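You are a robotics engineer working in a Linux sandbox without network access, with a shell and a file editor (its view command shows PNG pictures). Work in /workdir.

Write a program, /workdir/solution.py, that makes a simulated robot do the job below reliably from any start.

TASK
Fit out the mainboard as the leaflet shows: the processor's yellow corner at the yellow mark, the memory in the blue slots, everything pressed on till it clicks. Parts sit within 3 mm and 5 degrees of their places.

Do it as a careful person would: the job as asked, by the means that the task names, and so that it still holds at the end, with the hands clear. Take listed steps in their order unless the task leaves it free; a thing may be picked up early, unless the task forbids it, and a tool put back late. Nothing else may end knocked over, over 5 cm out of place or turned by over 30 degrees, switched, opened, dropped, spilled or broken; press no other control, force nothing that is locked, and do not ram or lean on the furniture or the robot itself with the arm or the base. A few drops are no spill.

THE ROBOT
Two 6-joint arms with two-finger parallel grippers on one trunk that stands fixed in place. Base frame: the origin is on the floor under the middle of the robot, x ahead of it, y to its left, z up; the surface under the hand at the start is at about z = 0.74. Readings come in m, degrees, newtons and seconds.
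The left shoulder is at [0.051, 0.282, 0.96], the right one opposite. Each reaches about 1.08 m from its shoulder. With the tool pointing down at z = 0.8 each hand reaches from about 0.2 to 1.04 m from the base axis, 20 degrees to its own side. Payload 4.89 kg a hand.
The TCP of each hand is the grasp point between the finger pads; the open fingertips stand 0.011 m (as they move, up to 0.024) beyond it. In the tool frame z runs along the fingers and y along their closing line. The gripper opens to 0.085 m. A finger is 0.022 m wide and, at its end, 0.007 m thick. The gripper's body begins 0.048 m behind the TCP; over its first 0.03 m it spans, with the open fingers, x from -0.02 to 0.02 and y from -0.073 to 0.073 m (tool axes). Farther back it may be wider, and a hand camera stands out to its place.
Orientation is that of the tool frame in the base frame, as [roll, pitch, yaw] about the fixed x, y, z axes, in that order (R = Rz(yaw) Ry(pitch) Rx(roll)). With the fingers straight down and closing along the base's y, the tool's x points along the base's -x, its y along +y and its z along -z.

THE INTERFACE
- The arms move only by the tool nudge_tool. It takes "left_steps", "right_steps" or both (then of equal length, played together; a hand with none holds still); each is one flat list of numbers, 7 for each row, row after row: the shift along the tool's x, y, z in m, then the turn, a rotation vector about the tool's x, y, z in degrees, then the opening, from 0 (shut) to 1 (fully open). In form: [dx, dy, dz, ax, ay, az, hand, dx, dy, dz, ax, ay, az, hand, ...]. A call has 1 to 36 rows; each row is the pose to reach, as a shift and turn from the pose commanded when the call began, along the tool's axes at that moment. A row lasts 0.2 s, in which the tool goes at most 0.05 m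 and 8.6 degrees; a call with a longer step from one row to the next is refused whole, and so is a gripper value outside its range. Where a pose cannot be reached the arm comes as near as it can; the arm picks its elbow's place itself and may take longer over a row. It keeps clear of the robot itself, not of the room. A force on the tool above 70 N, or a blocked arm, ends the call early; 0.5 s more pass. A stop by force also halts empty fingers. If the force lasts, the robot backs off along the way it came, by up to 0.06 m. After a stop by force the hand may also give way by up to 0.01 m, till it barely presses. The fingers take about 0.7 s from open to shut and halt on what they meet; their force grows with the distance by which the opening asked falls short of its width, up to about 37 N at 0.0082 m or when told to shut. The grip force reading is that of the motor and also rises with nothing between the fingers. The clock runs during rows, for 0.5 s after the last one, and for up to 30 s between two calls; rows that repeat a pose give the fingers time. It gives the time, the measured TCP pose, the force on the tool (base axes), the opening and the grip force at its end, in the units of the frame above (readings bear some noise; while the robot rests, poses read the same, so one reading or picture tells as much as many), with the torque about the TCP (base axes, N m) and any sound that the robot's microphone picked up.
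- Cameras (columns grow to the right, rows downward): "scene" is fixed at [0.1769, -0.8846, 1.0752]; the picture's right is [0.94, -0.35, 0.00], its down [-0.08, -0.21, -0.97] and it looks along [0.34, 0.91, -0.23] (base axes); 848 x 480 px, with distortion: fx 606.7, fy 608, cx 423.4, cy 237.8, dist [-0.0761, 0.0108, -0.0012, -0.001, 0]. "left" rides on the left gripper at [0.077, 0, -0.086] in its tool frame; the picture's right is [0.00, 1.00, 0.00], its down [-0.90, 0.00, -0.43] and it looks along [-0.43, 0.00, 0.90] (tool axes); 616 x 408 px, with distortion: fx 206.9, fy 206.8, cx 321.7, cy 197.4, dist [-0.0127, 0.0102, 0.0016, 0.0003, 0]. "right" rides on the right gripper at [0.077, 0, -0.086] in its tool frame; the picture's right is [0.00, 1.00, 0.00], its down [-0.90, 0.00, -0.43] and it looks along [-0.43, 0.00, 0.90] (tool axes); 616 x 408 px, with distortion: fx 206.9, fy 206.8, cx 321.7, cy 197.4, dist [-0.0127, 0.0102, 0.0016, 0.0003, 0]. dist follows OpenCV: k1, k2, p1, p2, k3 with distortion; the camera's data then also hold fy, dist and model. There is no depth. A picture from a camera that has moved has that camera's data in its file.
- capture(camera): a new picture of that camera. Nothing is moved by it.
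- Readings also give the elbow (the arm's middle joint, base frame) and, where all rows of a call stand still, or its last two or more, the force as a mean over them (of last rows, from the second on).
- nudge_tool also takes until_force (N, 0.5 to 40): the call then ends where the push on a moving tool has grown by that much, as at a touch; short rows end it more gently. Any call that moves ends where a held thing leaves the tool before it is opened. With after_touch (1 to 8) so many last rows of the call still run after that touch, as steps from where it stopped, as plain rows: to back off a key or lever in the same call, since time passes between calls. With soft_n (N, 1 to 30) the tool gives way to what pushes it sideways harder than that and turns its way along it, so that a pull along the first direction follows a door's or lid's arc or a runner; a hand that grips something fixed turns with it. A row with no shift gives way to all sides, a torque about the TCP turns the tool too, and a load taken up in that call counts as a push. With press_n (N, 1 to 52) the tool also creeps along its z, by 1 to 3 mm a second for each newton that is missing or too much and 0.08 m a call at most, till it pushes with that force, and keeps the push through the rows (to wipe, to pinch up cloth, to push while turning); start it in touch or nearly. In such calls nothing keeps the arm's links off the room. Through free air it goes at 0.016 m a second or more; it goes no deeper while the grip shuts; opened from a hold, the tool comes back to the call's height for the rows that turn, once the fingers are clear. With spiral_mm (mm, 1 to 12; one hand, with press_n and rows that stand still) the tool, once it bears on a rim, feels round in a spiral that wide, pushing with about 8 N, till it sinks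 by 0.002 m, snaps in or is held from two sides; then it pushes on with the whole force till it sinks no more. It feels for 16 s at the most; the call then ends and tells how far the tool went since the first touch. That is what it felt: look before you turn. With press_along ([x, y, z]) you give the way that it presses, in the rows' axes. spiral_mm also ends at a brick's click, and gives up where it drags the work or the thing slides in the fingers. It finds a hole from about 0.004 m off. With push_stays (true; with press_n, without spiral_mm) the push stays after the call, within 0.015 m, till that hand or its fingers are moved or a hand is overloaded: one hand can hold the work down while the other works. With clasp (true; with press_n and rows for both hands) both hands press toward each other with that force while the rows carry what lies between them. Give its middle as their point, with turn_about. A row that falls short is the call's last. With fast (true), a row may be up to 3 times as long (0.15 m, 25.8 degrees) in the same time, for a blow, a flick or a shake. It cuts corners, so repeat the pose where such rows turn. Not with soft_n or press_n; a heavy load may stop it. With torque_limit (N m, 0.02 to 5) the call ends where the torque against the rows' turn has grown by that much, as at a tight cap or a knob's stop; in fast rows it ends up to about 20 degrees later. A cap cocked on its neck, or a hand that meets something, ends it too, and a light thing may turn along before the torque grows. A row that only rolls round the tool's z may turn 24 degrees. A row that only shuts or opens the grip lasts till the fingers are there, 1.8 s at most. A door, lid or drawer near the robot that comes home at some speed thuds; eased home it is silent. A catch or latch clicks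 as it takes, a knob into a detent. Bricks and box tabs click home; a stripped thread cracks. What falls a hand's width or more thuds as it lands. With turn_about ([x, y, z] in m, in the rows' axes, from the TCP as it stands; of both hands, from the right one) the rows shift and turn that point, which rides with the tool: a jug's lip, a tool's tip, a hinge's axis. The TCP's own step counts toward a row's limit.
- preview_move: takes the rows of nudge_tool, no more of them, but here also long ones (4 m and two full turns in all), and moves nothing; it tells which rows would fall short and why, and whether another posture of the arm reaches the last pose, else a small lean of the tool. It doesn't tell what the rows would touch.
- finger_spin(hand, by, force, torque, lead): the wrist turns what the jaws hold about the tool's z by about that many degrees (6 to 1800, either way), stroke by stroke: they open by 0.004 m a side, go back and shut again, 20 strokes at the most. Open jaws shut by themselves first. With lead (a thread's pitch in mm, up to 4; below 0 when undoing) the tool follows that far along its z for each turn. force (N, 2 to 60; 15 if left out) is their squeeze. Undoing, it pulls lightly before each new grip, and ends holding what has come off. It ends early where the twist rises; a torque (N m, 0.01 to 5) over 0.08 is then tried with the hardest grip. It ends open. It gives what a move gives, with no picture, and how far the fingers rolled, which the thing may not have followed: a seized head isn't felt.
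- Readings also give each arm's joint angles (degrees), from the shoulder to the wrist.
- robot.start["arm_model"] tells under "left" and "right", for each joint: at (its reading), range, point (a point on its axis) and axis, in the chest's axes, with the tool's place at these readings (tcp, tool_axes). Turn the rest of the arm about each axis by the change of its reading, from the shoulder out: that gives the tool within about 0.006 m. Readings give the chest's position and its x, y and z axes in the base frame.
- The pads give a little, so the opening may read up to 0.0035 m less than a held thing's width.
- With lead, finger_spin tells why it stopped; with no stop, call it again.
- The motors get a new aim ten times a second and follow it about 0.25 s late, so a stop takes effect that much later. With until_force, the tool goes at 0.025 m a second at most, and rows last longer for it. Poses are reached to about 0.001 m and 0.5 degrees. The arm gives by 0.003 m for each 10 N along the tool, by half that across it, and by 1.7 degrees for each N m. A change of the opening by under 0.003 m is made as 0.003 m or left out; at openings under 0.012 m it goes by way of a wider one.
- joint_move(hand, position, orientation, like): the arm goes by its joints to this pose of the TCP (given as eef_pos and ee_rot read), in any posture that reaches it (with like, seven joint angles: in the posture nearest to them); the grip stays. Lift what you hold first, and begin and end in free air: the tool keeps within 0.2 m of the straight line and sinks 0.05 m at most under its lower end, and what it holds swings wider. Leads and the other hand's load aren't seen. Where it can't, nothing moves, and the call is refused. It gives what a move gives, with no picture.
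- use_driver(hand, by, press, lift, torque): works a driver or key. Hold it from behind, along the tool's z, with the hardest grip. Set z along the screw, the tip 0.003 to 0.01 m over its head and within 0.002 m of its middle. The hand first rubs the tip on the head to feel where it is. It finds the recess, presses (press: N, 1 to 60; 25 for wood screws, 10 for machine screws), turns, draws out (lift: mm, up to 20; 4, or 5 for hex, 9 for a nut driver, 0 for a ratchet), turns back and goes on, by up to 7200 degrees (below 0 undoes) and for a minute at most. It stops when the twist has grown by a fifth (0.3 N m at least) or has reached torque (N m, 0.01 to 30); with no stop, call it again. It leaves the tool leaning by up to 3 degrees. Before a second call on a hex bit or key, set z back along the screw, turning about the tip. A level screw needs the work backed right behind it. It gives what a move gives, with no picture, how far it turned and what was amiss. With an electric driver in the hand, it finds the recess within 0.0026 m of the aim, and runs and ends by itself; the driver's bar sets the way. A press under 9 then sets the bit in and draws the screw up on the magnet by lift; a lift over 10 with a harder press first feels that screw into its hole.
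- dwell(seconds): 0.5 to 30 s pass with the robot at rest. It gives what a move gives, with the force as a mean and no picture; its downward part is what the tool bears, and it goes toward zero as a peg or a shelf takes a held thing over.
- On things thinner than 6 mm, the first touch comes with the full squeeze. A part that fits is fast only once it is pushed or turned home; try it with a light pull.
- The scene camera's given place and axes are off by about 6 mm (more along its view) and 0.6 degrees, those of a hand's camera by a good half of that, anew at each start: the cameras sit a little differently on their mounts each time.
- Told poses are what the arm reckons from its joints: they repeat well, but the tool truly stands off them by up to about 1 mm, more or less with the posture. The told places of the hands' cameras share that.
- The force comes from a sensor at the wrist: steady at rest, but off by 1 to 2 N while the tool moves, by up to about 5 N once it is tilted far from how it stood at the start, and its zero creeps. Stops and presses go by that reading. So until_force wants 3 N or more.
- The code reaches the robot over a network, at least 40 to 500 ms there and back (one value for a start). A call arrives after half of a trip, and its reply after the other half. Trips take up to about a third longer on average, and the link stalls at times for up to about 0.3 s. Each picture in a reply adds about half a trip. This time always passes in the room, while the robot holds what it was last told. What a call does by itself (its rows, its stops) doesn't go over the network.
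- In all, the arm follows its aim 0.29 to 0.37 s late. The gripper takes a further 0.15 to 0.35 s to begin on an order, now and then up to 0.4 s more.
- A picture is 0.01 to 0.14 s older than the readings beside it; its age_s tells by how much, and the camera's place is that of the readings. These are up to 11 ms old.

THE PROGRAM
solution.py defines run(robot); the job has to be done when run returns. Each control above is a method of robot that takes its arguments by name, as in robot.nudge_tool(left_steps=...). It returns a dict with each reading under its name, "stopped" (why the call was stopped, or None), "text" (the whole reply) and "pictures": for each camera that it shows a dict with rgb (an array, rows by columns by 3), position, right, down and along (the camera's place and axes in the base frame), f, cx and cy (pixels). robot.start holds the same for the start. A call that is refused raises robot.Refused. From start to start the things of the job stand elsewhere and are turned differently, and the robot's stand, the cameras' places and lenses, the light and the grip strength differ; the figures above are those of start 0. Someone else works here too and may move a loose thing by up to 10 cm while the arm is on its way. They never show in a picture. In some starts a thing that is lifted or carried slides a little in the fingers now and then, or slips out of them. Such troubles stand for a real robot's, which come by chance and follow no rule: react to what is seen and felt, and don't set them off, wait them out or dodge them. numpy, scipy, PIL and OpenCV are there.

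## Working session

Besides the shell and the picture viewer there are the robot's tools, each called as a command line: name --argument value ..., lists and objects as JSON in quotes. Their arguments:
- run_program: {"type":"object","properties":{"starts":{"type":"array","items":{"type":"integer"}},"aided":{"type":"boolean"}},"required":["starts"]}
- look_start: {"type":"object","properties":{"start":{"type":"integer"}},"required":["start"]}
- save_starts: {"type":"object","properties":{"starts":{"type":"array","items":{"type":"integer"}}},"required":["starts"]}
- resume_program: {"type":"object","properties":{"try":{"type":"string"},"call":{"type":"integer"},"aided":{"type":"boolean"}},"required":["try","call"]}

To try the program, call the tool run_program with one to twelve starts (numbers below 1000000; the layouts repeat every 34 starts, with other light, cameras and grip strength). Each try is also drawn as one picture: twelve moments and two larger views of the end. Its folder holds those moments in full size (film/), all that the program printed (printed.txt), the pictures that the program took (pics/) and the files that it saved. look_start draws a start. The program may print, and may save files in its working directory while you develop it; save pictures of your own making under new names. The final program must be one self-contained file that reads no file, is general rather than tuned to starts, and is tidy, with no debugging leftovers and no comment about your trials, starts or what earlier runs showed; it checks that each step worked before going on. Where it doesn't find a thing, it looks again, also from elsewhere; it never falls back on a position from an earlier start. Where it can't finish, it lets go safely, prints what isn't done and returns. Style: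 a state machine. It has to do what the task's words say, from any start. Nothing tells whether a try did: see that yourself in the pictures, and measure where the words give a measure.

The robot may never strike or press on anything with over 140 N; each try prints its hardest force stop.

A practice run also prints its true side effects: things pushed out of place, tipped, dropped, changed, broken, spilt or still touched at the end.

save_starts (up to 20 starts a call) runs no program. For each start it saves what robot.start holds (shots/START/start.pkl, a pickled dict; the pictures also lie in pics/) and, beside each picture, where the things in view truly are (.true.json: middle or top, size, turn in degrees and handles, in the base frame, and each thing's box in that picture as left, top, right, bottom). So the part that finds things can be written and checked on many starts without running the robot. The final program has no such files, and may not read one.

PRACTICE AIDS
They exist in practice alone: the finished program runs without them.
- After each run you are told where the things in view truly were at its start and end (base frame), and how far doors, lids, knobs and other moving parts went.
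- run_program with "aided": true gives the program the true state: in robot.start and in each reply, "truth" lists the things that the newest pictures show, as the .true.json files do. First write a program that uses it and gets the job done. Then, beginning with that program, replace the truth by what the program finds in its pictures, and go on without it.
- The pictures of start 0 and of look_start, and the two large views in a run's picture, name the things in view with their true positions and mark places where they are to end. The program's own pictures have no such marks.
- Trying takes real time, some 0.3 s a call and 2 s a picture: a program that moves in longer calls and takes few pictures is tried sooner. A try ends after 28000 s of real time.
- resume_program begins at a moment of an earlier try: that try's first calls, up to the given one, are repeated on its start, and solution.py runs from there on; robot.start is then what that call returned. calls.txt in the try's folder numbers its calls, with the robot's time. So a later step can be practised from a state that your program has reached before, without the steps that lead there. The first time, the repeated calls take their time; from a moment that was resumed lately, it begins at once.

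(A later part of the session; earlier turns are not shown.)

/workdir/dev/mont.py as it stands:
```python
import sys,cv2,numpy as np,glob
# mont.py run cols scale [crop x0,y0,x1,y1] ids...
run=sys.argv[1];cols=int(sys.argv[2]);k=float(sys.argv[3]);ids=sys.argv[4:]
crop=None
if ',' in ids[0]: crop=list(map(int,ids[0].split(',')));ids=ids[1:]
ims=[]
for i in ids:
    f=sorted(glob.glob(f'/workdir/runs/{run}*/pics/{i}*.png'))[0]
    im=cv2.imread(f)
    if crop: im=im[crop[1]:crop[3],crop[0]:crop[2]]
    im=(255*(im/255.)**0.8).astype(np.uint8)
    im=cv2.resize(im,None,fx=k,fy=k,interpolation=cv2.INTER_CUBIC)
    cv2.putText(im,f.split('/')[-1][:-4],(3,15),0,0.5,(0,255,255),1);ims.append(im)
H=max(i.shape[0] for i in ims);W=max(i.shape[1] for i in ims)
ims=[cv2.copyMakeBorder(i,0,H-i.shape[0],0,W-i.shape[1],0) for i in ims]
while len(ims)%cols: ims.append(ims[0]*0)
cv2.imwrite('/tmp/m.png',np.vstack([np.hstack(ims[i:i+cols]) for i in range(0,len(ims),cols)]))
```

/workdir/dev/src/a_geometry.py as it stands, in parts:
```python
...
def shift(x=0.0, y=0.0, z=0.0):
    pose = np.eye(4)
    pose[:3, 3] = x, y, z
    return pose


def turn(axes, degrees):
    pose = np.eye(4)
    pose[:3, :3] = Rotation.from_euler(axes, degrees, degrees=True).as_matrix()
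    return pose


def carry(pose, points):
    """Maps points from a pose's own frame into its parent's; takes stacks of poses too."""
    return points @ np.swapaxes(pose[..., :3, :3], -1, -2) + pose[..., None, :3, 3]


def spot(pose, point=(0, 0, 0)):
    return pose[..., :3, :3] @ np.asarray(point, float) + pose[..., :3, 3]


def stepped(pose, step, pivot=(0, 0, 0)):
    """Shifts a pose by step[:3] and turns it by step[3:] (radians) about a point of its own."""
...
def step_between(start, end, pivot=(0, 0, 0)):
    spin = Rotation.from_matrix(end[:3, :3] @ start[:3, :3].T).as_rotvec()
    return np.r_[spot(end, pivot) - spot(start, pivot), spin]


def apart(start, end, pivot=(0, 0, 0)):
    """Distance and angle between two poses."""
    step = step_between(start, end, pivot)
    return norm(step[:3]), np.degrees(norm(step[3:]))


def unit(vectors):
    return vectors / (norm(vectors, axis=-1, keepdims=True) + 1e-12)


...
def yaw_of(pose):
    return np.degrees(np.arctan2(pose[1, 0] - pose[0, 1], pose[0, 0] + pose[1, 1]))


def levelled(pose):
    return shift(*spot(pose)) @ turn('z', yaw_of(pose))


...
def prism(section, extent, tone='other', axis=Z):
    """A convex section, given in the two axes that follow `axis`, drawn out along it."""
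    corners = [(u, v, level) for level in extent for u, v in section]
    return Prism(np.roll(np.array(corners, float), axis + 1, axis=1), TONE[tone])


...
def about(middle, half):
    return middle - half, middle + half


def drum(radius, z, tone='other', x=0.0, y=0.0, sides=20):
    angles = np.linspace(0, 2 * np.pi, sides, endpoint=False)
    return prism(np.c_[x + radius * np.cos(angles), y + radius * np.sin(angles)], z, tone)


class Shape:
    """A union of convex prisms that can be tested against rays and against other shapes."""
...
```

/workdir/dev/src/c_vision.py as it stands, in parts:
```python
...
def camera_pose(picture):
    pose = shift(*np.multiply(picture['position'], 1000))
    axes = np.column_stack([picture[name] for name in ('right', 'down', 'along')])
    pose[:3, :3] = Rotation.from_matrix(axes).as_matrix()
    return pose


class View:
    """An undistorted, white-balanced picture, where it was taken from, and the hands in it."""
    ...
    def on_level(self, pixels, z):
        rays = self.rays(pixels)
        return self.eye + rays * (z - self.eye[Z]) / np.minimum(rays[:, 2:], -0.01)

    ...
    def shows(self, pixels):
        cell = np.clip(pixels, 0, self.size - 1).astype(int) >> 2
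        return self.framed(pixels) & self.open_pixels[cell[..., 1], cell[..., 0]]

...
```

View /tmp/m.png

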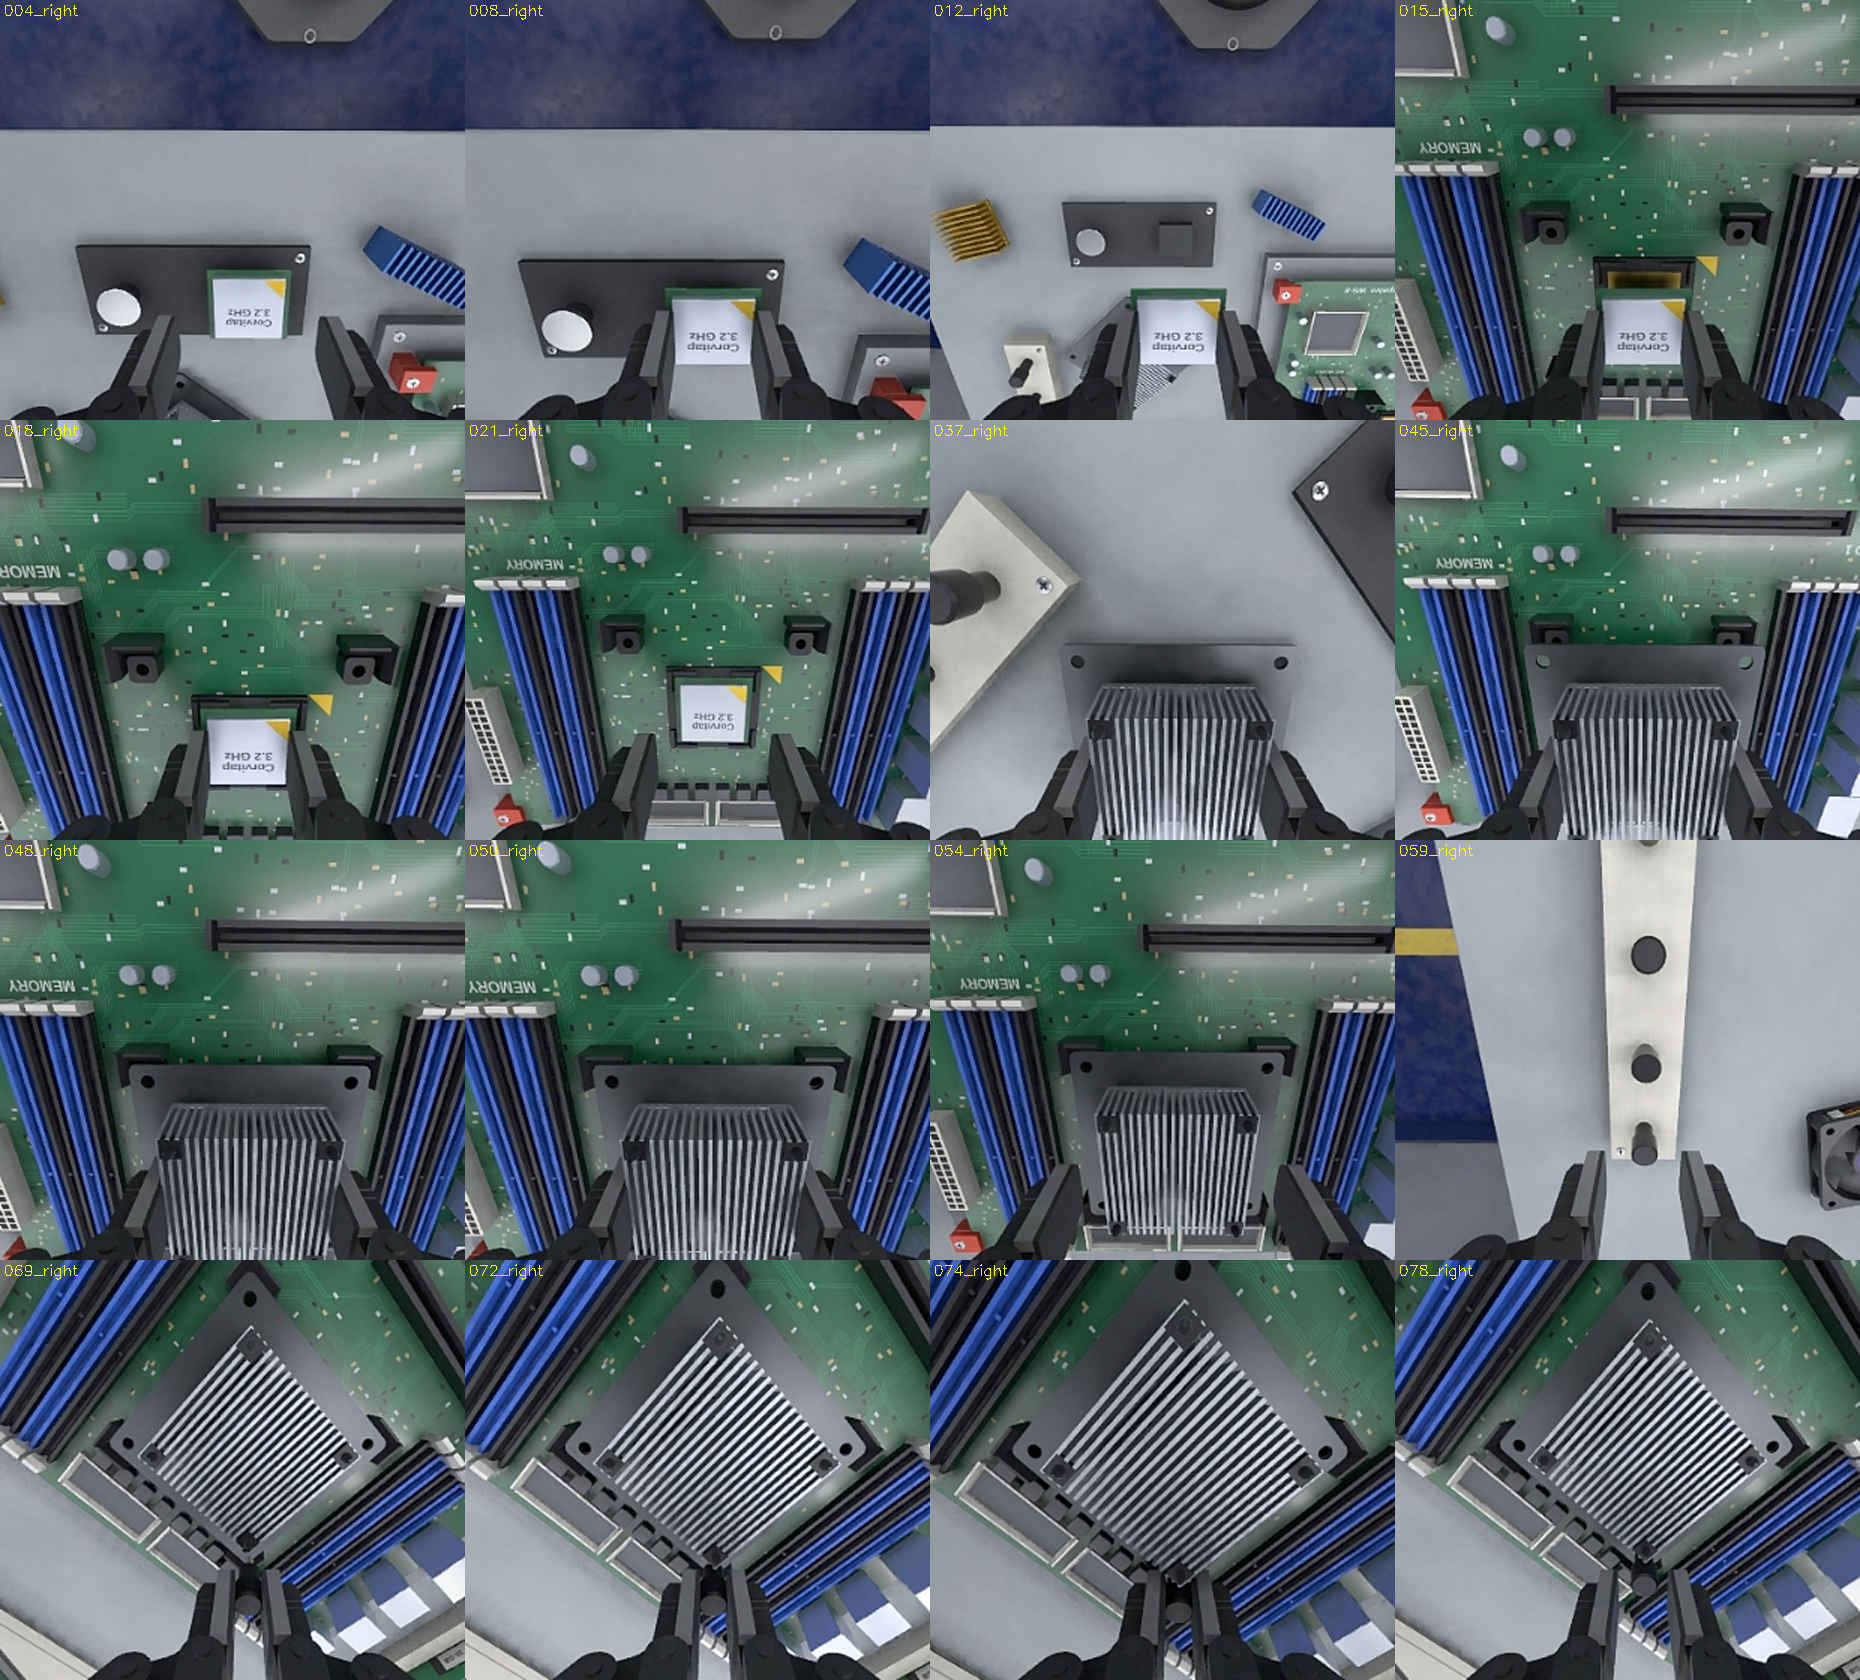

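```bash
cd /workdir; sed -i 's#^run=sys.argv#import os\nif os.path.exists("/tmp/m.png"): os.remove("/tmp/m.png")\nrun=sys.argv#' dev/mont.py; cat > /tmp/a.py <<'EOF'
import cv2,glob,numpy as np
def white(im):
    p=im[::4,::4].reshape(-1,3).astype(float);v=p.mean(1);s=np.ptp(p,axis=1)/(p.max(1)+1)
    p=p[(s<.35)&(v>80)];c=np.median(p,0)
    for i in range(5): c=np.median(p[np.linalg.norm(p-c,axis=1)<40],0)
    return c
for f in sorted(glob.glob('runs/006_start24/pics/*right.png'))[:22]:
    im=cv2.imread(f)[:,:,::-1]
    print(f[-13:-10],im[385:400,310:335].mean((0,1)).round(),white(im))
for s in range(0,34,2):
    print(s,[white(cv2.imread(f'shots/{s}/pics/000_{c}.png')[:,:,::-1]) for c in('left','right')])
EOF
python3 /tmp/a.py; ls runs/007_start24/pics | head -8; python3 -c "
import numpy as np
M=np.load('dev/marks.npy');print(M.round(1).tolist())"
```

```text
000 [21. 22. 24.] [132. 139. 147.]
004 [18. 19. 21.] [129. 137. 145.]
008 [17. 18. 20.] [125. 133. 140.]
012 [17. 18. 20.] [141. 149. 157.]
015 [16. 17. 18.] [105. 112. 117.]
018 [20. 22. 22.] [116. 124. 129.]
021 [19. 20. 21.] [113. 120. 126.]
029 [21. 23. 23.] [119. 126. 132.]
034 [23. 24. 26.] [122. 129. 137.]
037 [27. 28. 30.] [133. 141. 149.]
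041 [19. 20. 22.] [138. 146. 154.]
045 [23. 25. 26.] [129. 137. 144.]
048 [19. 21. 22.] [116. 124. 130.]
050 [21. 23. 23.] [120. 128. 134.]
054 [18. 20. 20.] [108. 115. 120.]
059 [26. 27. 28.] [151. 159. 168.]
062 [23. 23. 24.] [138. 146. 154.]
066 [19. 20. 22.] [149. 157. 165.]
069 [17. 18. 19.] [145. 152. 157.]
072 [19. 20. 22.] [150. 157. 163.]
074 [15. 16. 17.] [128. 135. 140.]
078 [19. 20. 22.] [145. 152. 156.]
0 [array([106., 117., 128.]), array([135., 150., 164.])]
2 [array([148., 160., 163.]), array([158., 167., 169.])]
4 [array([136., 146., 150.]), array([154., 174., 188.])]
6 [array([146., 151., 154.]), array([174., 185., 197.])]
8 [array([152., 158., 159.]), array([128., 138., 136.])]
10 [array([121., 132., 138.]), array([ 97., 102., 110.])]
12 [array([142., 149., 154.]), array([151., 160., 163.])]
14 [array([135., 142., 143.]), array([120., 126., 132.])]
16 [array([155., 157., 152.]), array([202., 216., 220.])]
18 [array([154., 161., 165.]), array([151., 166., 175.])]
20 [array([137., 151., 160.]), array([156., 179., 193.])]
22 [array([128., 132., 133.]), array([116., 119., 125.])]
24 [array([138., 144., 152.]), array([132., 139., 147.])]
26 [array([161., 168., 171.]), array([206., 212., 214.])]
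28 [array([141., 142., 140.]), array([164., 165., 167.])]
30 [array([161., 169., 177.]), array([119., 123., 131.])]
32 [array([164., 175., 183.]), array([121., 130., 135.])]
193_right.json
193_right.png
196_right.json
196_right.png
201_right.json
201_right.png
205_right.json
205_right.png
[[-103.0, -43.8], [-99.5, -55.1], [-96.0, 104.4], [-96.7, -1.1], [-92.8, -6.6], [-91.8, -39.4], [-90.5, 35.2], [-82.7, -30.6], [-80.0, -24.3], [-75.9, 106.8], [-74.4, -10.6], [-72.2, 109.0], [-69.1, -21.8], [-64.0, -19.7], [-59.9, -30.0], [-57.6, -18.1], [-50.6, -93.9], [-50.0, -90.0], [-49.7, -49.0], [-48.8, -84.6], [-46.9, -89.2], [-45.9, 112.8], [-43.3, -69.6], [-42.7, -75.4], [-40.9, -60.0], [-39.6, 108.8], [-38.5, 1.7], [-35.3, 21.8], [-35.2, -56.8], [-30.6, -47.5], [-29.9, -15.4], [-26.6, -8.8], [-23.1, -14.0], [-16.5, -9.2], [-16.7, 19.6], [-16.9, 24.4], [-14.3, -21.8], [-13.1, -109.4], [-12.7, 18.7], [-7.6, -110.2], [-6.8, 4.5], [-6.5, -16.9], [-1.5, -13.8], [-0.5, -110.1], [-0.1, 4.0], [2.7, -2.1], [8.3, -1.9], [11.9, 44.3], [13.6, -29.1], [16.4, -40.6], [17.0, -33.7], [22.4, -45.4], [22.4, 47.9], [33.6, 41.1], [36.7, 30.2], [41.1, 38.4], [44.6, -49.5], [52.4, 40.1], [56.6, 38.4], [63.4, 28.1], [74.6, -20.5], [76.3, -16.6], [75.5, 0.3], [-71.0, 76.5], [-74.4, 64.7], [-78.8, 57.7], [-77.6, 51.8], [-86.4, 46.2], [-84.6, 35.4], [-70.2, 39.7], [-79.8, 32.9], [-70.9, 25.9], [26.5, 53.4], [29.2, 47.2], [64.3, 34.8], [-107.4, -70.1], [64.7, 13.7], [-107.8, -94.5], [8.7, -52.8], [18.9, -113.4], [28.8, -49.8], [41.7, -52.2], [48.2, -28.0], [53.4, -29.7], [-109.7, -110.2], [-67.2, 45.9], [-66.0, 79.4], [-63.4, 48.4], [-116.2, 67.0], [-115.8, 84.2], [-112.7, 89.3], [-109.4, 108.9], [81.4, 6.3], [90.2, -110.1]]
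```

```bash
cd /workdir; python3 dev/mont.py 006 4 1.9 200,60,440,290 062 066 148 152 156 159 162 165 174 176 180 187
```

```text
(no output)
```

View /tmp/m.png

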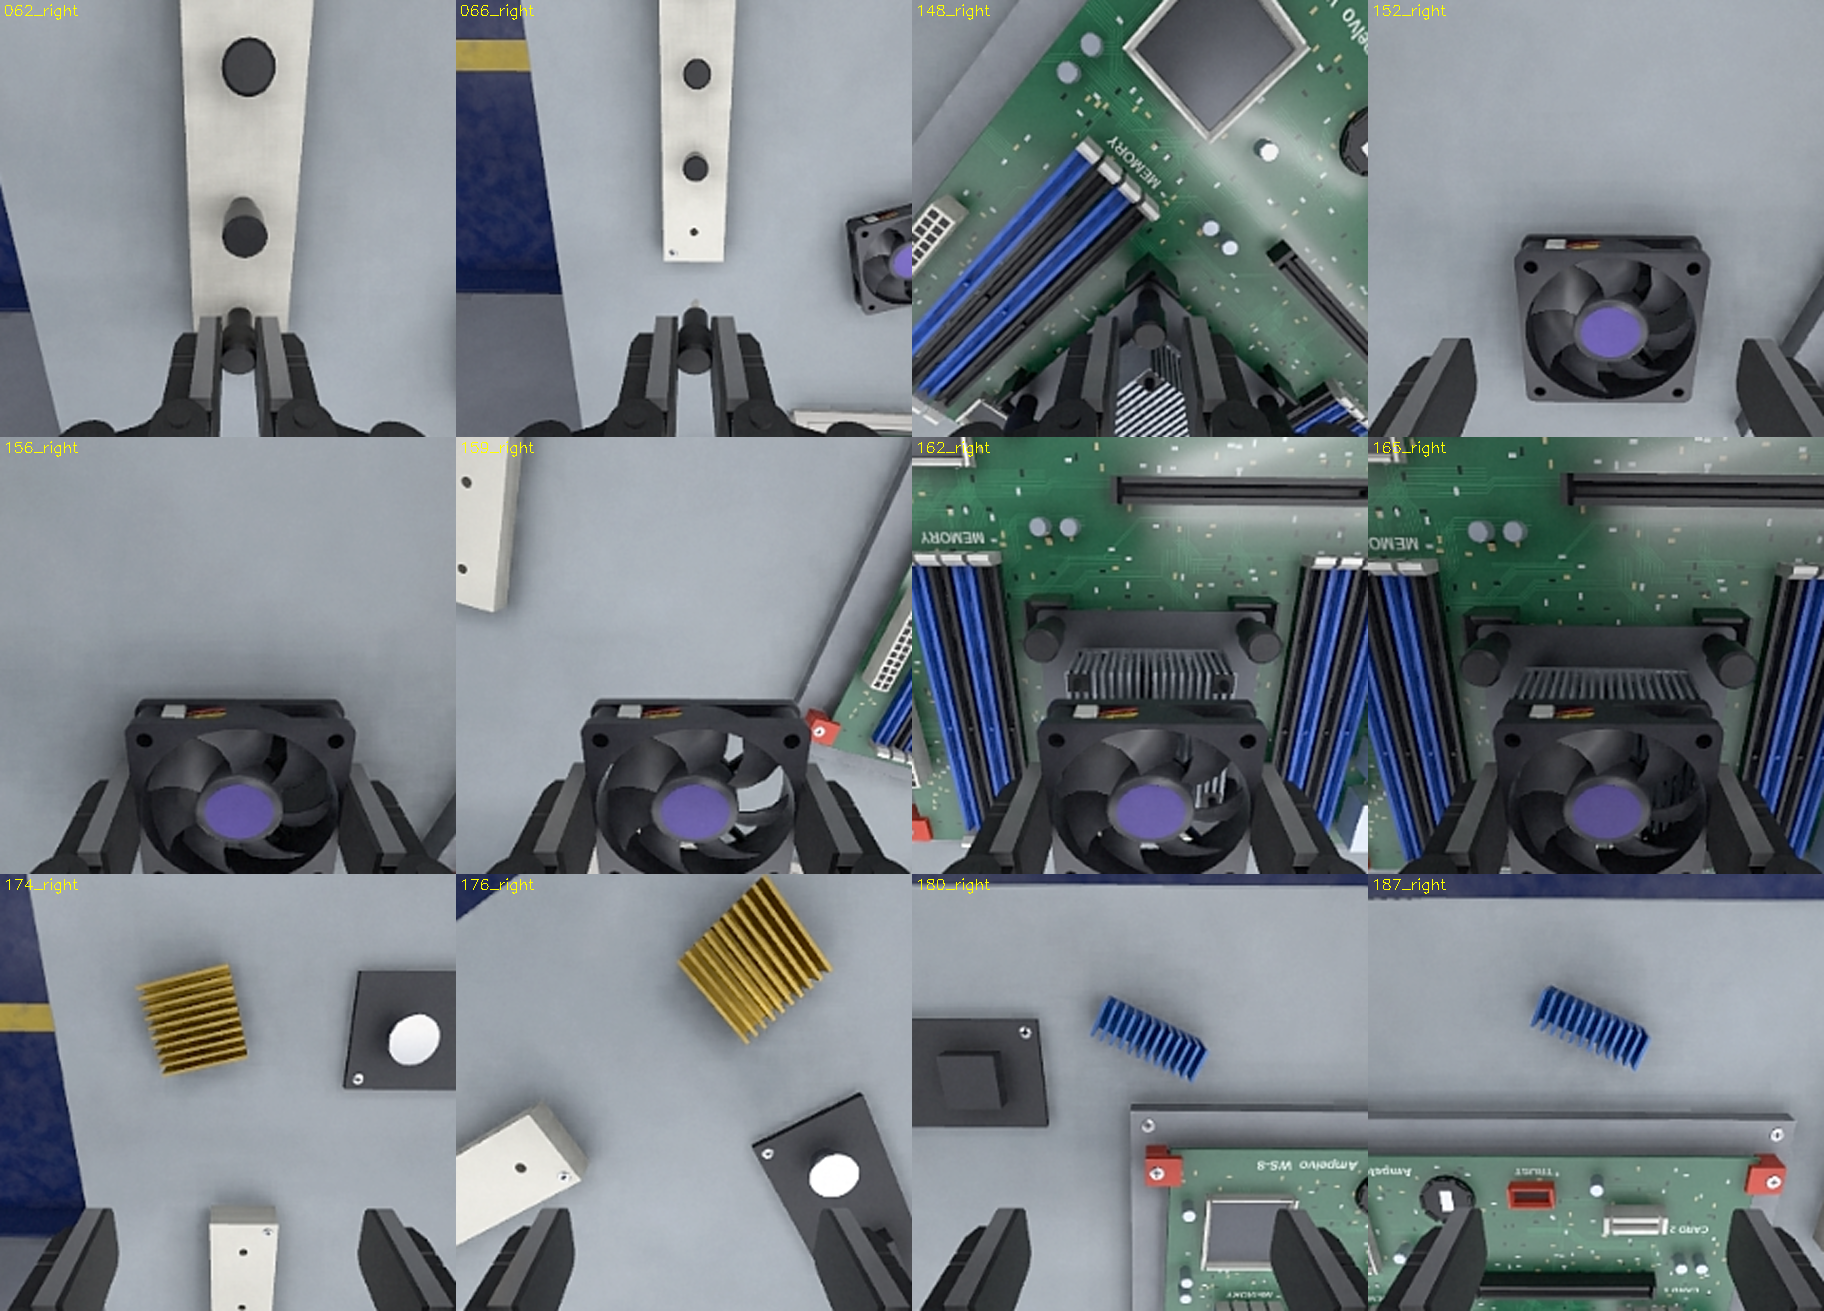

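```bash
cd /workdir/dev; python3 - <<'EOF'
import numpy as np, textwrap
M=np.load('marks.npy');M=M[np.argsort(M[:,0])]
s=textwrap.fill(' '.join(f'({a:.1f},~{b:.1f}),' for a,b in M),98,initial_indent='    ',subsequent_indent='    ').replace('~',' ')
open('src/b2_marks.py','w').write('# Small bright components on the mainboard that serve as fiducials.\nFIDUCIALS = np.array([(x, y, 0) for x, y in [\n'+s+'\n]])\n\n\n')
EOF
cat > src/b1_models.py <<'EOF'
# ----------------------------------------------------------------------------------- models

CORNERS = list(product((1, -1), (1, -1)))
BOARD_HEIGHT = 19.6

BOARD = Shape(
    box(122, 122, (-1.6, 0), 'green'), box(137, 137, (-BOARD_HEIGHT, -9.6), 'metal'),
    box(about(35, 21), 21, (0, 2.9), 'black'), box(about(35, 16.5), 16.5, (0, 3), 'gold'),
    *[box(about(42, 69), about(y, 3.5), (0, 6), 'blue') for y in (-91, -72, 72, 91)],
    *[box(about(42, 69), about(y, 3.5), (0, 6), 'black') for y in (-81.5, -62.5, 62.5, 81.5)],
    box(about(-50, 4), about(32, 46.5), (0, 11), 'black'),
    box((-7, 15), (102, 122), (0, 31.6), 'plain'), box((22, 74), (102, 122), (0, 27.6), 'plain'),
    box((81, 111), (102, 122), (0, 15.6), 'plain'))

EOF
cat > src/d_hand.py <<'EOF'
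# ------------------------------------------------------------------------------------ hands

# A hand's frame is the tool frame turned so that z points up and x ahead with the fingers down.
UPRIGHT = turn('y', 180)
SPAN = 85.0


class Setback(Exception):
    """A step did not go as planned."""


def fingertip(opening):
    """How far the fingertips stand beyond the TCP."""
    return np.sqrt(57.5 ** 2 - (opening / 2 - 5.5) ** 2) - 33


@lru_cache(None)
def gripper(opening):
    inner, tip = opening / 2, -fingertip(opening)
    elbow = (62 + 0.07 * opening, 64 + 0.28 * opening)
    sections = [
        (11, [(inner, tip), (inner + 7, tip), (inner + 7, tip + 38), (inner, tip + 38)]),
        (8, [(inner + 6, tip + 4), (inner + 9, tip + 4), (inner + 15, tip + 25),
             (inner + 15, tip + 40), (inner + 6, tip + 40)]),
        (15, [(inner + 1, tip + 38), (inner + 16, tip + 37), (inner + 32, tip + 47), elbow,
              (elbow[0] - 8, elbow[1] + 12), (8, 80)])]
    fingers = [prism([(side * y, z) for y, z in section], (-half, half), axis=X)
               for half, section in sections for side in (1, -1)]
    return Shape(*fingers, box(20, 28, (48, 80)), drum(40, (66, 150), sides=8),
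                 drum(55, (150, 300), sides=8), box((-105, -40), 25, (88, 130)))


class Hand:
    """One arm with its gripper and camera."""

    UPPER_AND_FOREARM, WRIST_OFFSET, WRIST_LINK, TOOL_LENGTH = 817.0, 134.0, 100.0, 242.0

    def __init__(self, robot, side):
        self.robot, self.side = robot, side
        self.outward = 1 if side == 'left' else -1
        self.read(robot.start)
        base = np.add(robot.start['arm_model'][side]['point'][0], robot.start['chest position'])
        self.shoulder = base * 1000
        self.correction = np.eye(4)
        self.gains = None

    def read(self, reply):
        position = np.multiply(reply[self.side + '_eef_pos'], 1000)
        self.pose = shift(*position) @ turn('xyz', reply[self.side + '_ee_rot']) @ UPRIGHT
        self.width = reply[self.side + '_grip_width'] * 1000
        self.force = np.array(reply[self.side + '_contact_force'])
        self.stopped = reply['stopped']
        self.clicked = any(line.startswith('heard') and ('snap' in line or 'click' in line)
                           for line in reply['text'].splitlines())
        self.opening = getattr(self, 'opening', min(self.width, SPAN))

    @property
    def body(self):
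        return Body(gripper(round(min(self.width, SPAN))), self.pose)

    def reaches(self, pose):
        """Whether the arm can take a pose without stretching out or twisting to its limit."""
        wrist = spot(pose, (0, 0, self.TOOL_LENGTH)) - self.shoulder
        radius = np.hypot(wrist[X], wrist[Y])
        if radius < 2 * self.WRIST_OFFSET:
            return False
        heading = np.arctan2(wrist[Y], wrist[X]) + self.outward * np.arcsin(self.WRIST_OFFSET / radius)
        lateral = np.array([-np.sin(heading), np.cos(heading), 0])
        link = unit(np.cross(lateral, pose[:3, Z]))
        stretch = norm(wrist - lateral * (wrist @ lateral) - self.WRIST_LINK * link)
        return (stretch < self.UPPER_AND_FOREARM - 8 and link @ pose[:3, X] > -0.95
                and abs(lateral @ pose[:3, Z]) < 0.95)

    def play(self, poses, **limits):
        """Passes through poses, a row each, reckoned from where the hand stands."""
        tool, rows = inv(self.pose @ UPRIGHT), []
        for pose in poses:
            step = step_between(np.eye(4), tool @ pose @ UPRIGHT)
            rows += [*step[:3] / 1000, *np.degrees(step[3:]), self.opening / SPAN]
        self.read(self.robot.nudge_tool(**{self.side + '_steps': list(map(float, rows))}, **limits))

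    def move(self, target, pace=30.0):
        """Moves smoothly along a straight line through free air."""
        start = self.pose
        distance, angle = apart(start, target)
        angle = max(angle, abs(yaw_of(target) - yaw_of(start)))
        count = int(np.ceil(max(distance / pace, angle / 4.5, 1)))
        shares = (1 - np.cos(np.pi * np.arange(1, count + 1) / count)) / 2
        poses = [blend(start, target, share) for share in shares] + [target]
        for first in range(0, len(poses), 26):
            chunk = poses[first:first + 26]
            self.play([poses[first - 1]] * (first > 0) + chunk)
            if self.stopped:
                raise Setback(self.stopped)
        distance, angle = apart(self.pose, target)
        if distance > 6 or angle > 3:
            raise Setback('the arm fell short of its aim')

    def settle(self, target):
        """Takes out what is left between the hand and a target close by."""
        for _ in range(3):
            distance, angle = apart(self.pose, target)
            if distance < 0.2 and angle < 0.2:
                break
            self.move(target)

    def lower(self, depth, force, stride=1.5, way=(0, 0, -1)):
        """Moves slowly by up to `depth` till it meets a force; tells whether it did."""
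        count = int(np.clip(np.ceil(depth / stride), 1, 34))
        poses = [shift(*np.multiply(way, depth * min(row / count, 1))) @ self.pose
                 for row in range(1, count + 2)]
        self.play(poses, until_force=force)
        return bool(self.stopped)

    def grip(self, opening):
        self.opening = float(np.clip(opening, 0, SPAN))
        self.play([self.pose] * 2)

    def look(self, other):
        picture = self.robot.capture(camera=self.side)['pictures'][self.side]
        if self.gains is None:
            self.gains = TABLE_GREY / table_colour(picture['rgb'])
        pose = camera_pose(picture) @ self.correction
        return View(picture, pose, self.gains, [self.body, other.body])


def blend(start, end, share):
    """A hand pose between two others; the yaw never passes through the back."""
    yaws = np.array([yaw_of(start), yaw_of(end)])
    leans = [step_between(turn('z', yaw), pose) for yaw, pose in zip(yaws, (start, end))]
    weights = np.array([1 - share, share])
    return stepped(turn('z', weights @ yaws), weights @ leans)


def table_colour(rgb):
    """The commonest light and nearly grey colour of a picture."""
    colours = np.asarray(rgb, float)[::4, ::4].reshape(-1, 3)
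    light = colours.mean(1) > np.percentile(colours.mean(1), 60)
    colours = colours[light & (np.ptp(colours, axis=1) < 0.35 * colours.max(1))]
    colour = np.median(colours, 0)
    for _ in range(4):
        distance = norm(colours - colour, axis=1)
        colour = np.median(colours[distance <= np.median(distance)], 0)
    return colour


EOF
cat > src/e_board.py <<'EOF'
# ------------------------------------------------------------------- the board as a yardstick

def match_fiducials(view, board, play):
    """Pairs the board's fiducials with a view's specks, which may be off by `play`."""
    pixels = view.specks
    found = carry(inv(board), view.on_level(pixels, spot(board)[Z]))[:, :2]
    offsets = (FIDUCIALS[None, :, :2] - found[:, None]).reshape(-1, 2)
    offsets = offsets[norm(offsets, axis=1) < play]
    if len(offsets) < 8:
        return FIDUCIALS[:0], pixels[:0]
    votes = cKDTree(offsets).query_ball_point(offsets, 1.2, return_length=True)
    mapped, rows = found + offsets[votes.argmax()], np.c_[found, np.ones(len(found))]
    for tolerance in (1.6, 1.3, 1.0, 0.9):
        distance, index = cKDTree(FIDUCIALS[:, :2]).query(mapped)
        close = distance < tolerance
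        if close.sum() < 8:
            return FIDUCIALS[:0], pixels[:0]
        mapped = rows @ np.linalg.lstsq(rows[close], FIDUCIALS[index[close], :2], rcond=None)[0]
    return FIDUCIALS[index[close]], pixels[close]


def solve(misses, sigmas):
    """The small step, of about the given size, that leaves the least pixel misses."""
    def residuals(scaled):
        miss = misses(scaled * sigmas).ravel() / 0.3
        return np.r_[miss / (1 + (miss / 2) ** 2) ** 0.25, scaled]

    return least_squares(residuals, np.zeros(len(sigmas))).x * sigmas


def calibrate(views, board):
    """How a camera sits off its given place, and the board's pose, from views of the board."""
    pairs = [(view, *match_fiducials(view, board, 16)) for view in views]
    pairs = [pair for pair in pairs if len(pair[1]) >= 20]
    if len(pairs) < 4:
        raise Setback('the mainboard is not seen well enough')

    def misses(step):
        mount, pose = stepped(np.eye(4), step[:6]), stepped(board, step[6:])
        return np.vstack([view.pixels(carry(inv(view.pose @ mount) @ pose, points)) - pixels
                          for view, points, pixels in pairs])

    step = solve(misses, np.array([4, 4, 4, 0.01, 0.01, 0.01, 10, 10, 5, 1e-5, 1e-5, 0.03]))
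    return stepped(np.eye(4), step[:6]), levelled(stepped(board, step[6:]))


def register(view, board):
    """Corrects a view's pose by the fiducials that it shows."""
    points, pixels = match_fiducials(view, board, 5)

    def misses(step):
        return view.pixels(carry(inv(stepped(view.pose, step)) @ board, points)) - pixels

    view.pose = stepped(view.pose, solve(misses, np.array([0.7] * 3 + [0.002] * 3)))
    return view


EOF
cat > build.py <<'EOF'
import sys,glob
src=''.join(open(f).read() for f in sorted(glob.glob('/workdir/dev/src/*.py')))
src=src.rstrip()+'\n'
open('/workdir/dev/core.py','w').write(src)
if len(sys.argv)>1:
    extra=''.join('\n\n'+open('/workdir/dev/'+f).read() for f in sys.argv[1:] if f!='final')
    open('/workdir/solution.py','w').write(src+extra)
EOF
cat > t_model.py <<'EOF'
import pickle
np.set_printoptions(precision=2,suppress=True,linewidth=200)
def run(robot):
    T0=robot.start['truth']
    c=[t for t in T0 if t['name']=='red video card'][0]['centre']
    board=shift(c[0]*1e3+89,c[1]*1e3-262.6,759.6)
    L,R=Hand(robot,'left'),Hand(robot,'right');O={L:R,R:L};log=[]
    def look(H,tag,part=None):
        v=H.look(O[H]);log.append(dict(tag=tag,side=H.side,pose=v.pose,hands=[(h.pose,h.width) for h in (H,O[H])],part=part,gains=H.gains,board=board,corr=H.correction));pickle.dump(log,open('log.pkl','wb'));return v
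    def aside(H): H.move(board@shift(-40,H.outward*300,230)@turn('x',-H.outward*20))
    for H in(L,R): H.move(shift(600,H.outward*250,1060))
    for H in(L,R): look(H,'first')
    bs=[]
    for H in(L,R):
        vs=[]
        for x,y,z,e in [(10,0,80,(0,0,0)),(20,30,75,(0,0,60)),(20,-30,75,(0,0,-60)),(30,-H.outward*10,85,(-H.outward*30,0,0)),(30,0,90,(H.outward*20,0,0)),(0,0,90,(0,-20,0))]:
            H.move(board@shift(x,y,z)@turn('xyz',e));vs.append(look(H,'cal'))
        print([len(match_fiducials(v,board,16)[0]) for v in vs])
        H.correction,b=calibrate(vs,board);bs.append(b)
        print(H.side,step_between(np.eye(4),H.correction)*[1,1,1,57,57,57],spot(b),yaw_of(b))
        H.grip(0);H.move(b@shift(-30,-30,fingertip(0)+20));H.settle(b@shift(-30,-30,fingertip(0)+6));H.lower(10,4,0.5)
        print('touch',spot(H.pose)[2]-fingertip(0)-spot(b)[2],H.force,H.width);H.move(board@shift(0,0,120))
        aside(H)
    board=blend(bs[0],bs[1],.5)
    def job(H,n,src,off,zt,yaw,w,op,sym=None,dz=0):
        t=min([t for t in T0 if t['name']==n],key=lambda t:norm(np.array(t['centre'][:2])*1e3-spot(board,(*src,0))[:2]))
        p=np.array(t['centre'])*1e3+[*off,0];B=O[H];o=B.outward
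        if sym: yaw=(t['yaw']+90+yaw+sym/2)%sym-sym/2
        G=shift(p[0],p[1],zt+fingertip(w))@turn('z',yaw)
        H.opening=op;H.move(shift(z=150)@G);H.move(shift(z=40)@G);H.settle(shift(z=40)@G);H.lower(40,5,5);H.grip(0);w0=H.width
        H.move(shift(z=25)@G,8);H.move(shift(z=140)@G);print(n,w0,H.width,H.force)
        P=board@shift(-70,0,100)
        H.move(P@shift(z=fingertip(w)+dz)@turn('z',o*20))
        B.move(P@shift(40,o*100,-15)@turn('x',-o*40)@shift(z=24))
        for h in (H,B):
            v=look(h,'station',n);p0=v.pose;register(v,board);print('  reg',h.side,len(match_fiducials(v,board,5)[0]),step_between(p0,v.pose)*[1,1,1,57,57,57])
        aside(B)
        P=board@shift(-70,0,230)
        H.move(P@shift(z=fingertip(w)+dz))
        B.move(P@shift(75,o*60,-25)@turn('x',-o*60)@shift(z=24+(25 if w>30 or 'card' in n or 'mem' in n else 5)))
        look(H,'side',n)
        for e in [(0,0,0),(o*35,0,0)]+([(0,0,o*70),(o*35,0,o*70)] if w<30 and 'card' not in n and 'mem' not in n else []):
            try: H.move(P@turn('x',e[0])@turn('z',e[2])@shift(z=fingertip(w)+dz))
            except Setback as x: print('setback',x)
            look(B,'side',n)
        H.move(P@shift(z=fingertip(w)+dz));aside(B)
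        H.move(shift(z=140)@G);H.move(shift(z=30)@G);H.settle(shift(z=30)@G);H.lower(30,5,3);H.grip(op);H.move(shift(z=150)@G);H.opening=0;aside(H)
    for a in [(R,'processor',(0,0),(0,0),751,0,37.5,55,360),(R,'processor heat sink',(0,0),(0,0),752,0,58,85,180),
              (R,'push pin',(80,-336),(0,0),768,0,12,30,None,10),(R,'cooler fan',(0,0),(0,0),743,0,60,80,90),(R,'coin cell',(0,0),(0,0),752.5,0,20,32),
              (L,'narrow heat sink',(0,0),(0,0),753,-90,14,26,180),(L,'memory stick',(60,200),(0,0),767.5,0,1.3,16,None,10),
              (L,'security module',(0,0),(0,0),757,-90,4,16),(L,'blue network card',(0,0),(7,-15),785,-90,2,18,None,15),(L,'red video card',(0,0),(1,-15),790,-90,14,30,None,15)]:
        try: job(*a)
        except Setback as x:
            print('SETBACK',a[1],x)
            for h in (L,R): h.move(shift(y=h.outward*30,z=60)@h.pose);aside(h)
EOF
python3 build.py t_model.py; python3 -c "import core"
```

```text
(no output)
```

run_program --starts '[3]' --aided true

```text
start 3: the program ran to its end; ended at 647 s after 358 calls; force stops 0; side effects: none; picture: runs/009_start3/film.png
truly, at the start (base frame, m): processor middle [0.456, -0.148, 0.756], turned -87.0 degrees; processor heat sink middle [0.571, -0.14, 0.758], turned 65.0 degrees; coin cell middle [0.463, -0.209, 0.756], turned -90.0 degrees; push pin middle [0.573, -0.275, 0.762], turned -90.0 degrees; push pin middle [0.613, -0.275, 0.762], turned -90.0 degrees; push pin middle [0.653, -0.275, 0.762], turned -90.0 degrees; push pin middle [0.693, -0.275, 0.762], turned -90.0 degrees; cooler fan middle [0.706, -0.168, 0.747], turned 77.0 degrees; memory stick middle [0.673, 0.369, 0.76], turned -90.0 degrees; memory stick middle [0.673, 0.333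, 0.76], turned -90.0 degrees; memory stick middle [0.673, 0.297, 0.76], turned -90.0 degrees; memory stick middle [0.673, 0.261, 0.76], turned -90.0 degrees; red video card middle [0.524, 0.323, 0.784], turned -90.0 degrees; blue network card middle [0.466, 0.335, 0.784], turned -90.0 degrees; security module middle [0.468, 0.247, 0.757], turned -90.0 degrees; narrow heat sink middle [0.441, 0.078, 0.752], turned -36.0 degrees
truly, at the end (base frame, m): processor middle [0.456, -0.147, 0.756], turned -87.0 degrees; processor heat sink middle [0.57, -0.139, 0.758], turned 65.0 degrees; coin cell middle [0.463, -0.21, 0.756], turned -90.0 degrees; push pin middle [0.573, -0.275, 0.762], turned -90.0 degrees; push pin middle [0.613, -0.275, 0.762], turned -90.0 degrees; push pin middle [0.653, -0.275, 0.762], turned -90.0 degrees; push pin middle [0.693, -0.275, 0.762], turned -90.0 degrees; cooler fan middle [0.705, -0.167, 0.747], turned 78.0 degrees; memory stick middle [0.673, 0.369, 0.76], turned -90.0 degrees; memory stick middle [0.673, 0.333, 0.76], turned -90.0 degrees; memory stick middle [0.673, 0.297, 0.76], turned -90.0 degrees; memory stick middle [0.673, 0.261, 0.76], turned -90.0 degrees; red video card middle [0.524, 0.324, 0.784], turned -90.0 degrees; blue network card middle [0.466, 0.336, 0.784], turned -90.0 degrees; security module middle [0.468, 0.247, 0.757], turned -90.0 degrees; narrow heat sink middle [0.434, 0.005, 0.752], turned -50.0 degrees
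[85, 82, 74, 72, 82, 71]
left [-2.62  0.42  3.69  0.16  0.09 -0.11] [612.77  60.18 760.71] 0.1416357114331005
touch 7.850262590693319 [-0.4 -1.4  2.5] 0.0
[74, 77, 69, 69, 66, 63]
right [-0.93  3.33  4.14 -0.13 -0.07 -0.36] [612.69  59.64 759.47] 0.05477101912480695
touch 8.195278190147633 [ 0.  -0.1  1.8] 0.0
processor 37.5 37.5 [ 0.3 -0.5 -0.5]
  reg right 45 [ 0.15  0.41  0.45  0.01 -0.01  0.04]
  reg left 47 [-0.15 -0.13 -0.33  0.05  0.    0.01]
processor heat sink 58.0 58.0 [ 0.7  0.4 -1.7]
  reg right 15 [-0.07  0.13  0.56 -0.   -0.02  0.05]
  reg left 44 [-0.05 -0.38 -0.45  0.05 -0.01  0.01]
push pin 12.1 12.1 [ 0.2  0.1 -0.2]
  reg right 48 [ 0.01  0.27  0.57  0.02 -0.06  0.03]
  reg left 46 [-0.02 -0.3  -0.44  0.05 -0.    0.01]
cooler fan 60.1 60.1 [ 0.8  1.  -0.9]
  reg right 32 [-0.13  0.49  0.51  0.03 -0.03  0.03]
  reg left 44 [-0.15 -0.18 -0.49  0.03  0.02  0.01]
coin cell 20.1 20.1 [ 0.9  0.5 -0.5]
  reg right 52 [-0.09  0.14  0.47  0.03 -0.07  0.06]
  reg left 47 [-0.06 -0.24 -0.49  0.03 -0.   -0.02]
narrow heat sink 0.0 0.0 [-1.2 -0.2  0. ]
  reg left 62 [-0.22 -0.29 -0.5  -0.01  0.   -0.05]
  reg right 32 [ 0.16  0.01  0.44  0.03 -0.07  0.03]
memory stick 3.7 3.7 [-1.3  0.1 -0.9]
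  reg left 59 [-0.01 -0.32 -0.7   0.03 -0.01 -0.04]
  reg right 33 [ 0.06 -0.09  0.4   0.02 -0.11  0.04]
SETBACK security module stopped in row 5 (left hand): the held thing left the tool; the commanded pose is now the measured one
blue network card 1.5 1.5 [-1.4 -0.1 -0.4]
  reg left 55 [ 0.15 -0.29 -0.76 -0.03 -0.02 -0.02]
  reg right 27 [ 0.21 -0.12  0.63  0.04 -0.08  0.  ]
red video card 12.7 12.7 [-1.1  0.9 -1.4]
  reg left 52 [ 0.04 -0.27 -0.53 -0.01  0.01 -0.04]
  reg right 29 [ 0.18 -0.14  0.59  0.01 -0.07  0.05]
```

```bash
cd /workdir; python3 - <<'EOF'
import pickle,glob
L=pickle.load(open('runs/009_start3/log.pkl','rb'));F=sorted(glob.glob('runs/009_start3/pics/*.png'))[3:]
print(len(L),len(F))
print(' '.join(f"{f.split('/')[-1][:5]}:{l['tag'][:2]}:{(l['part'] or '')[-6:]}" for l,f in zip(L,F)))
ids=[f.split('/')[-1][:3] for l,f in zip(L,F) if l['tag']=='station']
open('/tmp/ids','w').write(' '.join(ids[1::2]))
EOF
python3 dev/mont.py 009 3 1 $(cat /tmp/ids)
```

```text
65 65
003_l:fi: 004_r:fi: 007_l:ca: 009_l:ca: 013_l:ca: 016_l:ca: 018_l:ca: 021_l:ca: 034_r:ca: 036_r:ca: 040_r:ca: 043_r:ca: 045_r:ca: 048_r:ca: 074_r:st:cessor 075_l:st:cessor 080_r:si:cessor 082_l:si:cessor 084_l:si:cessor 113_r:st:t sink 114_l:st:t sink 118_r:si:t sink 121_l:si:t sink 123_l:si:t sink 150_r:st:sh pin 151_l:st:sh pin 155_r:si:sh pin 158_l:si:sh pin 160_l:si:sh pin 162_l:si:sh pin 164_l:si:sh pin 190_r:st:er fan 191_l:st:er fan 196_r:si:er fan 198_l:si:er fan 200_l:si:er fan 226_r:st:n cell 227_l:st:n cell 231_r:si:n cell 233_l:si:n cell 235_l:si:n cell 237_l:si:n cell 240_l:si:n cell 265_l:st:t sink 266_r:st:t sink 270_l:si:t sink 272_r:si:t sink 274_r:si:t sink 277_r:si:t sink 279_r:si:t sink 304_l:st: stick 305_r:st: stick 309_l:si: stick 311_r:si: stick 313_r:si: stick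 351_l:st:k card 352_r:st:k card 356_l:si:k card 358_r:si:k card 360_r:si:k card 385_l:st:o card 386_r:st:o card 390_l:si:o card 392_r:si:o card 394_r:si:o card
```

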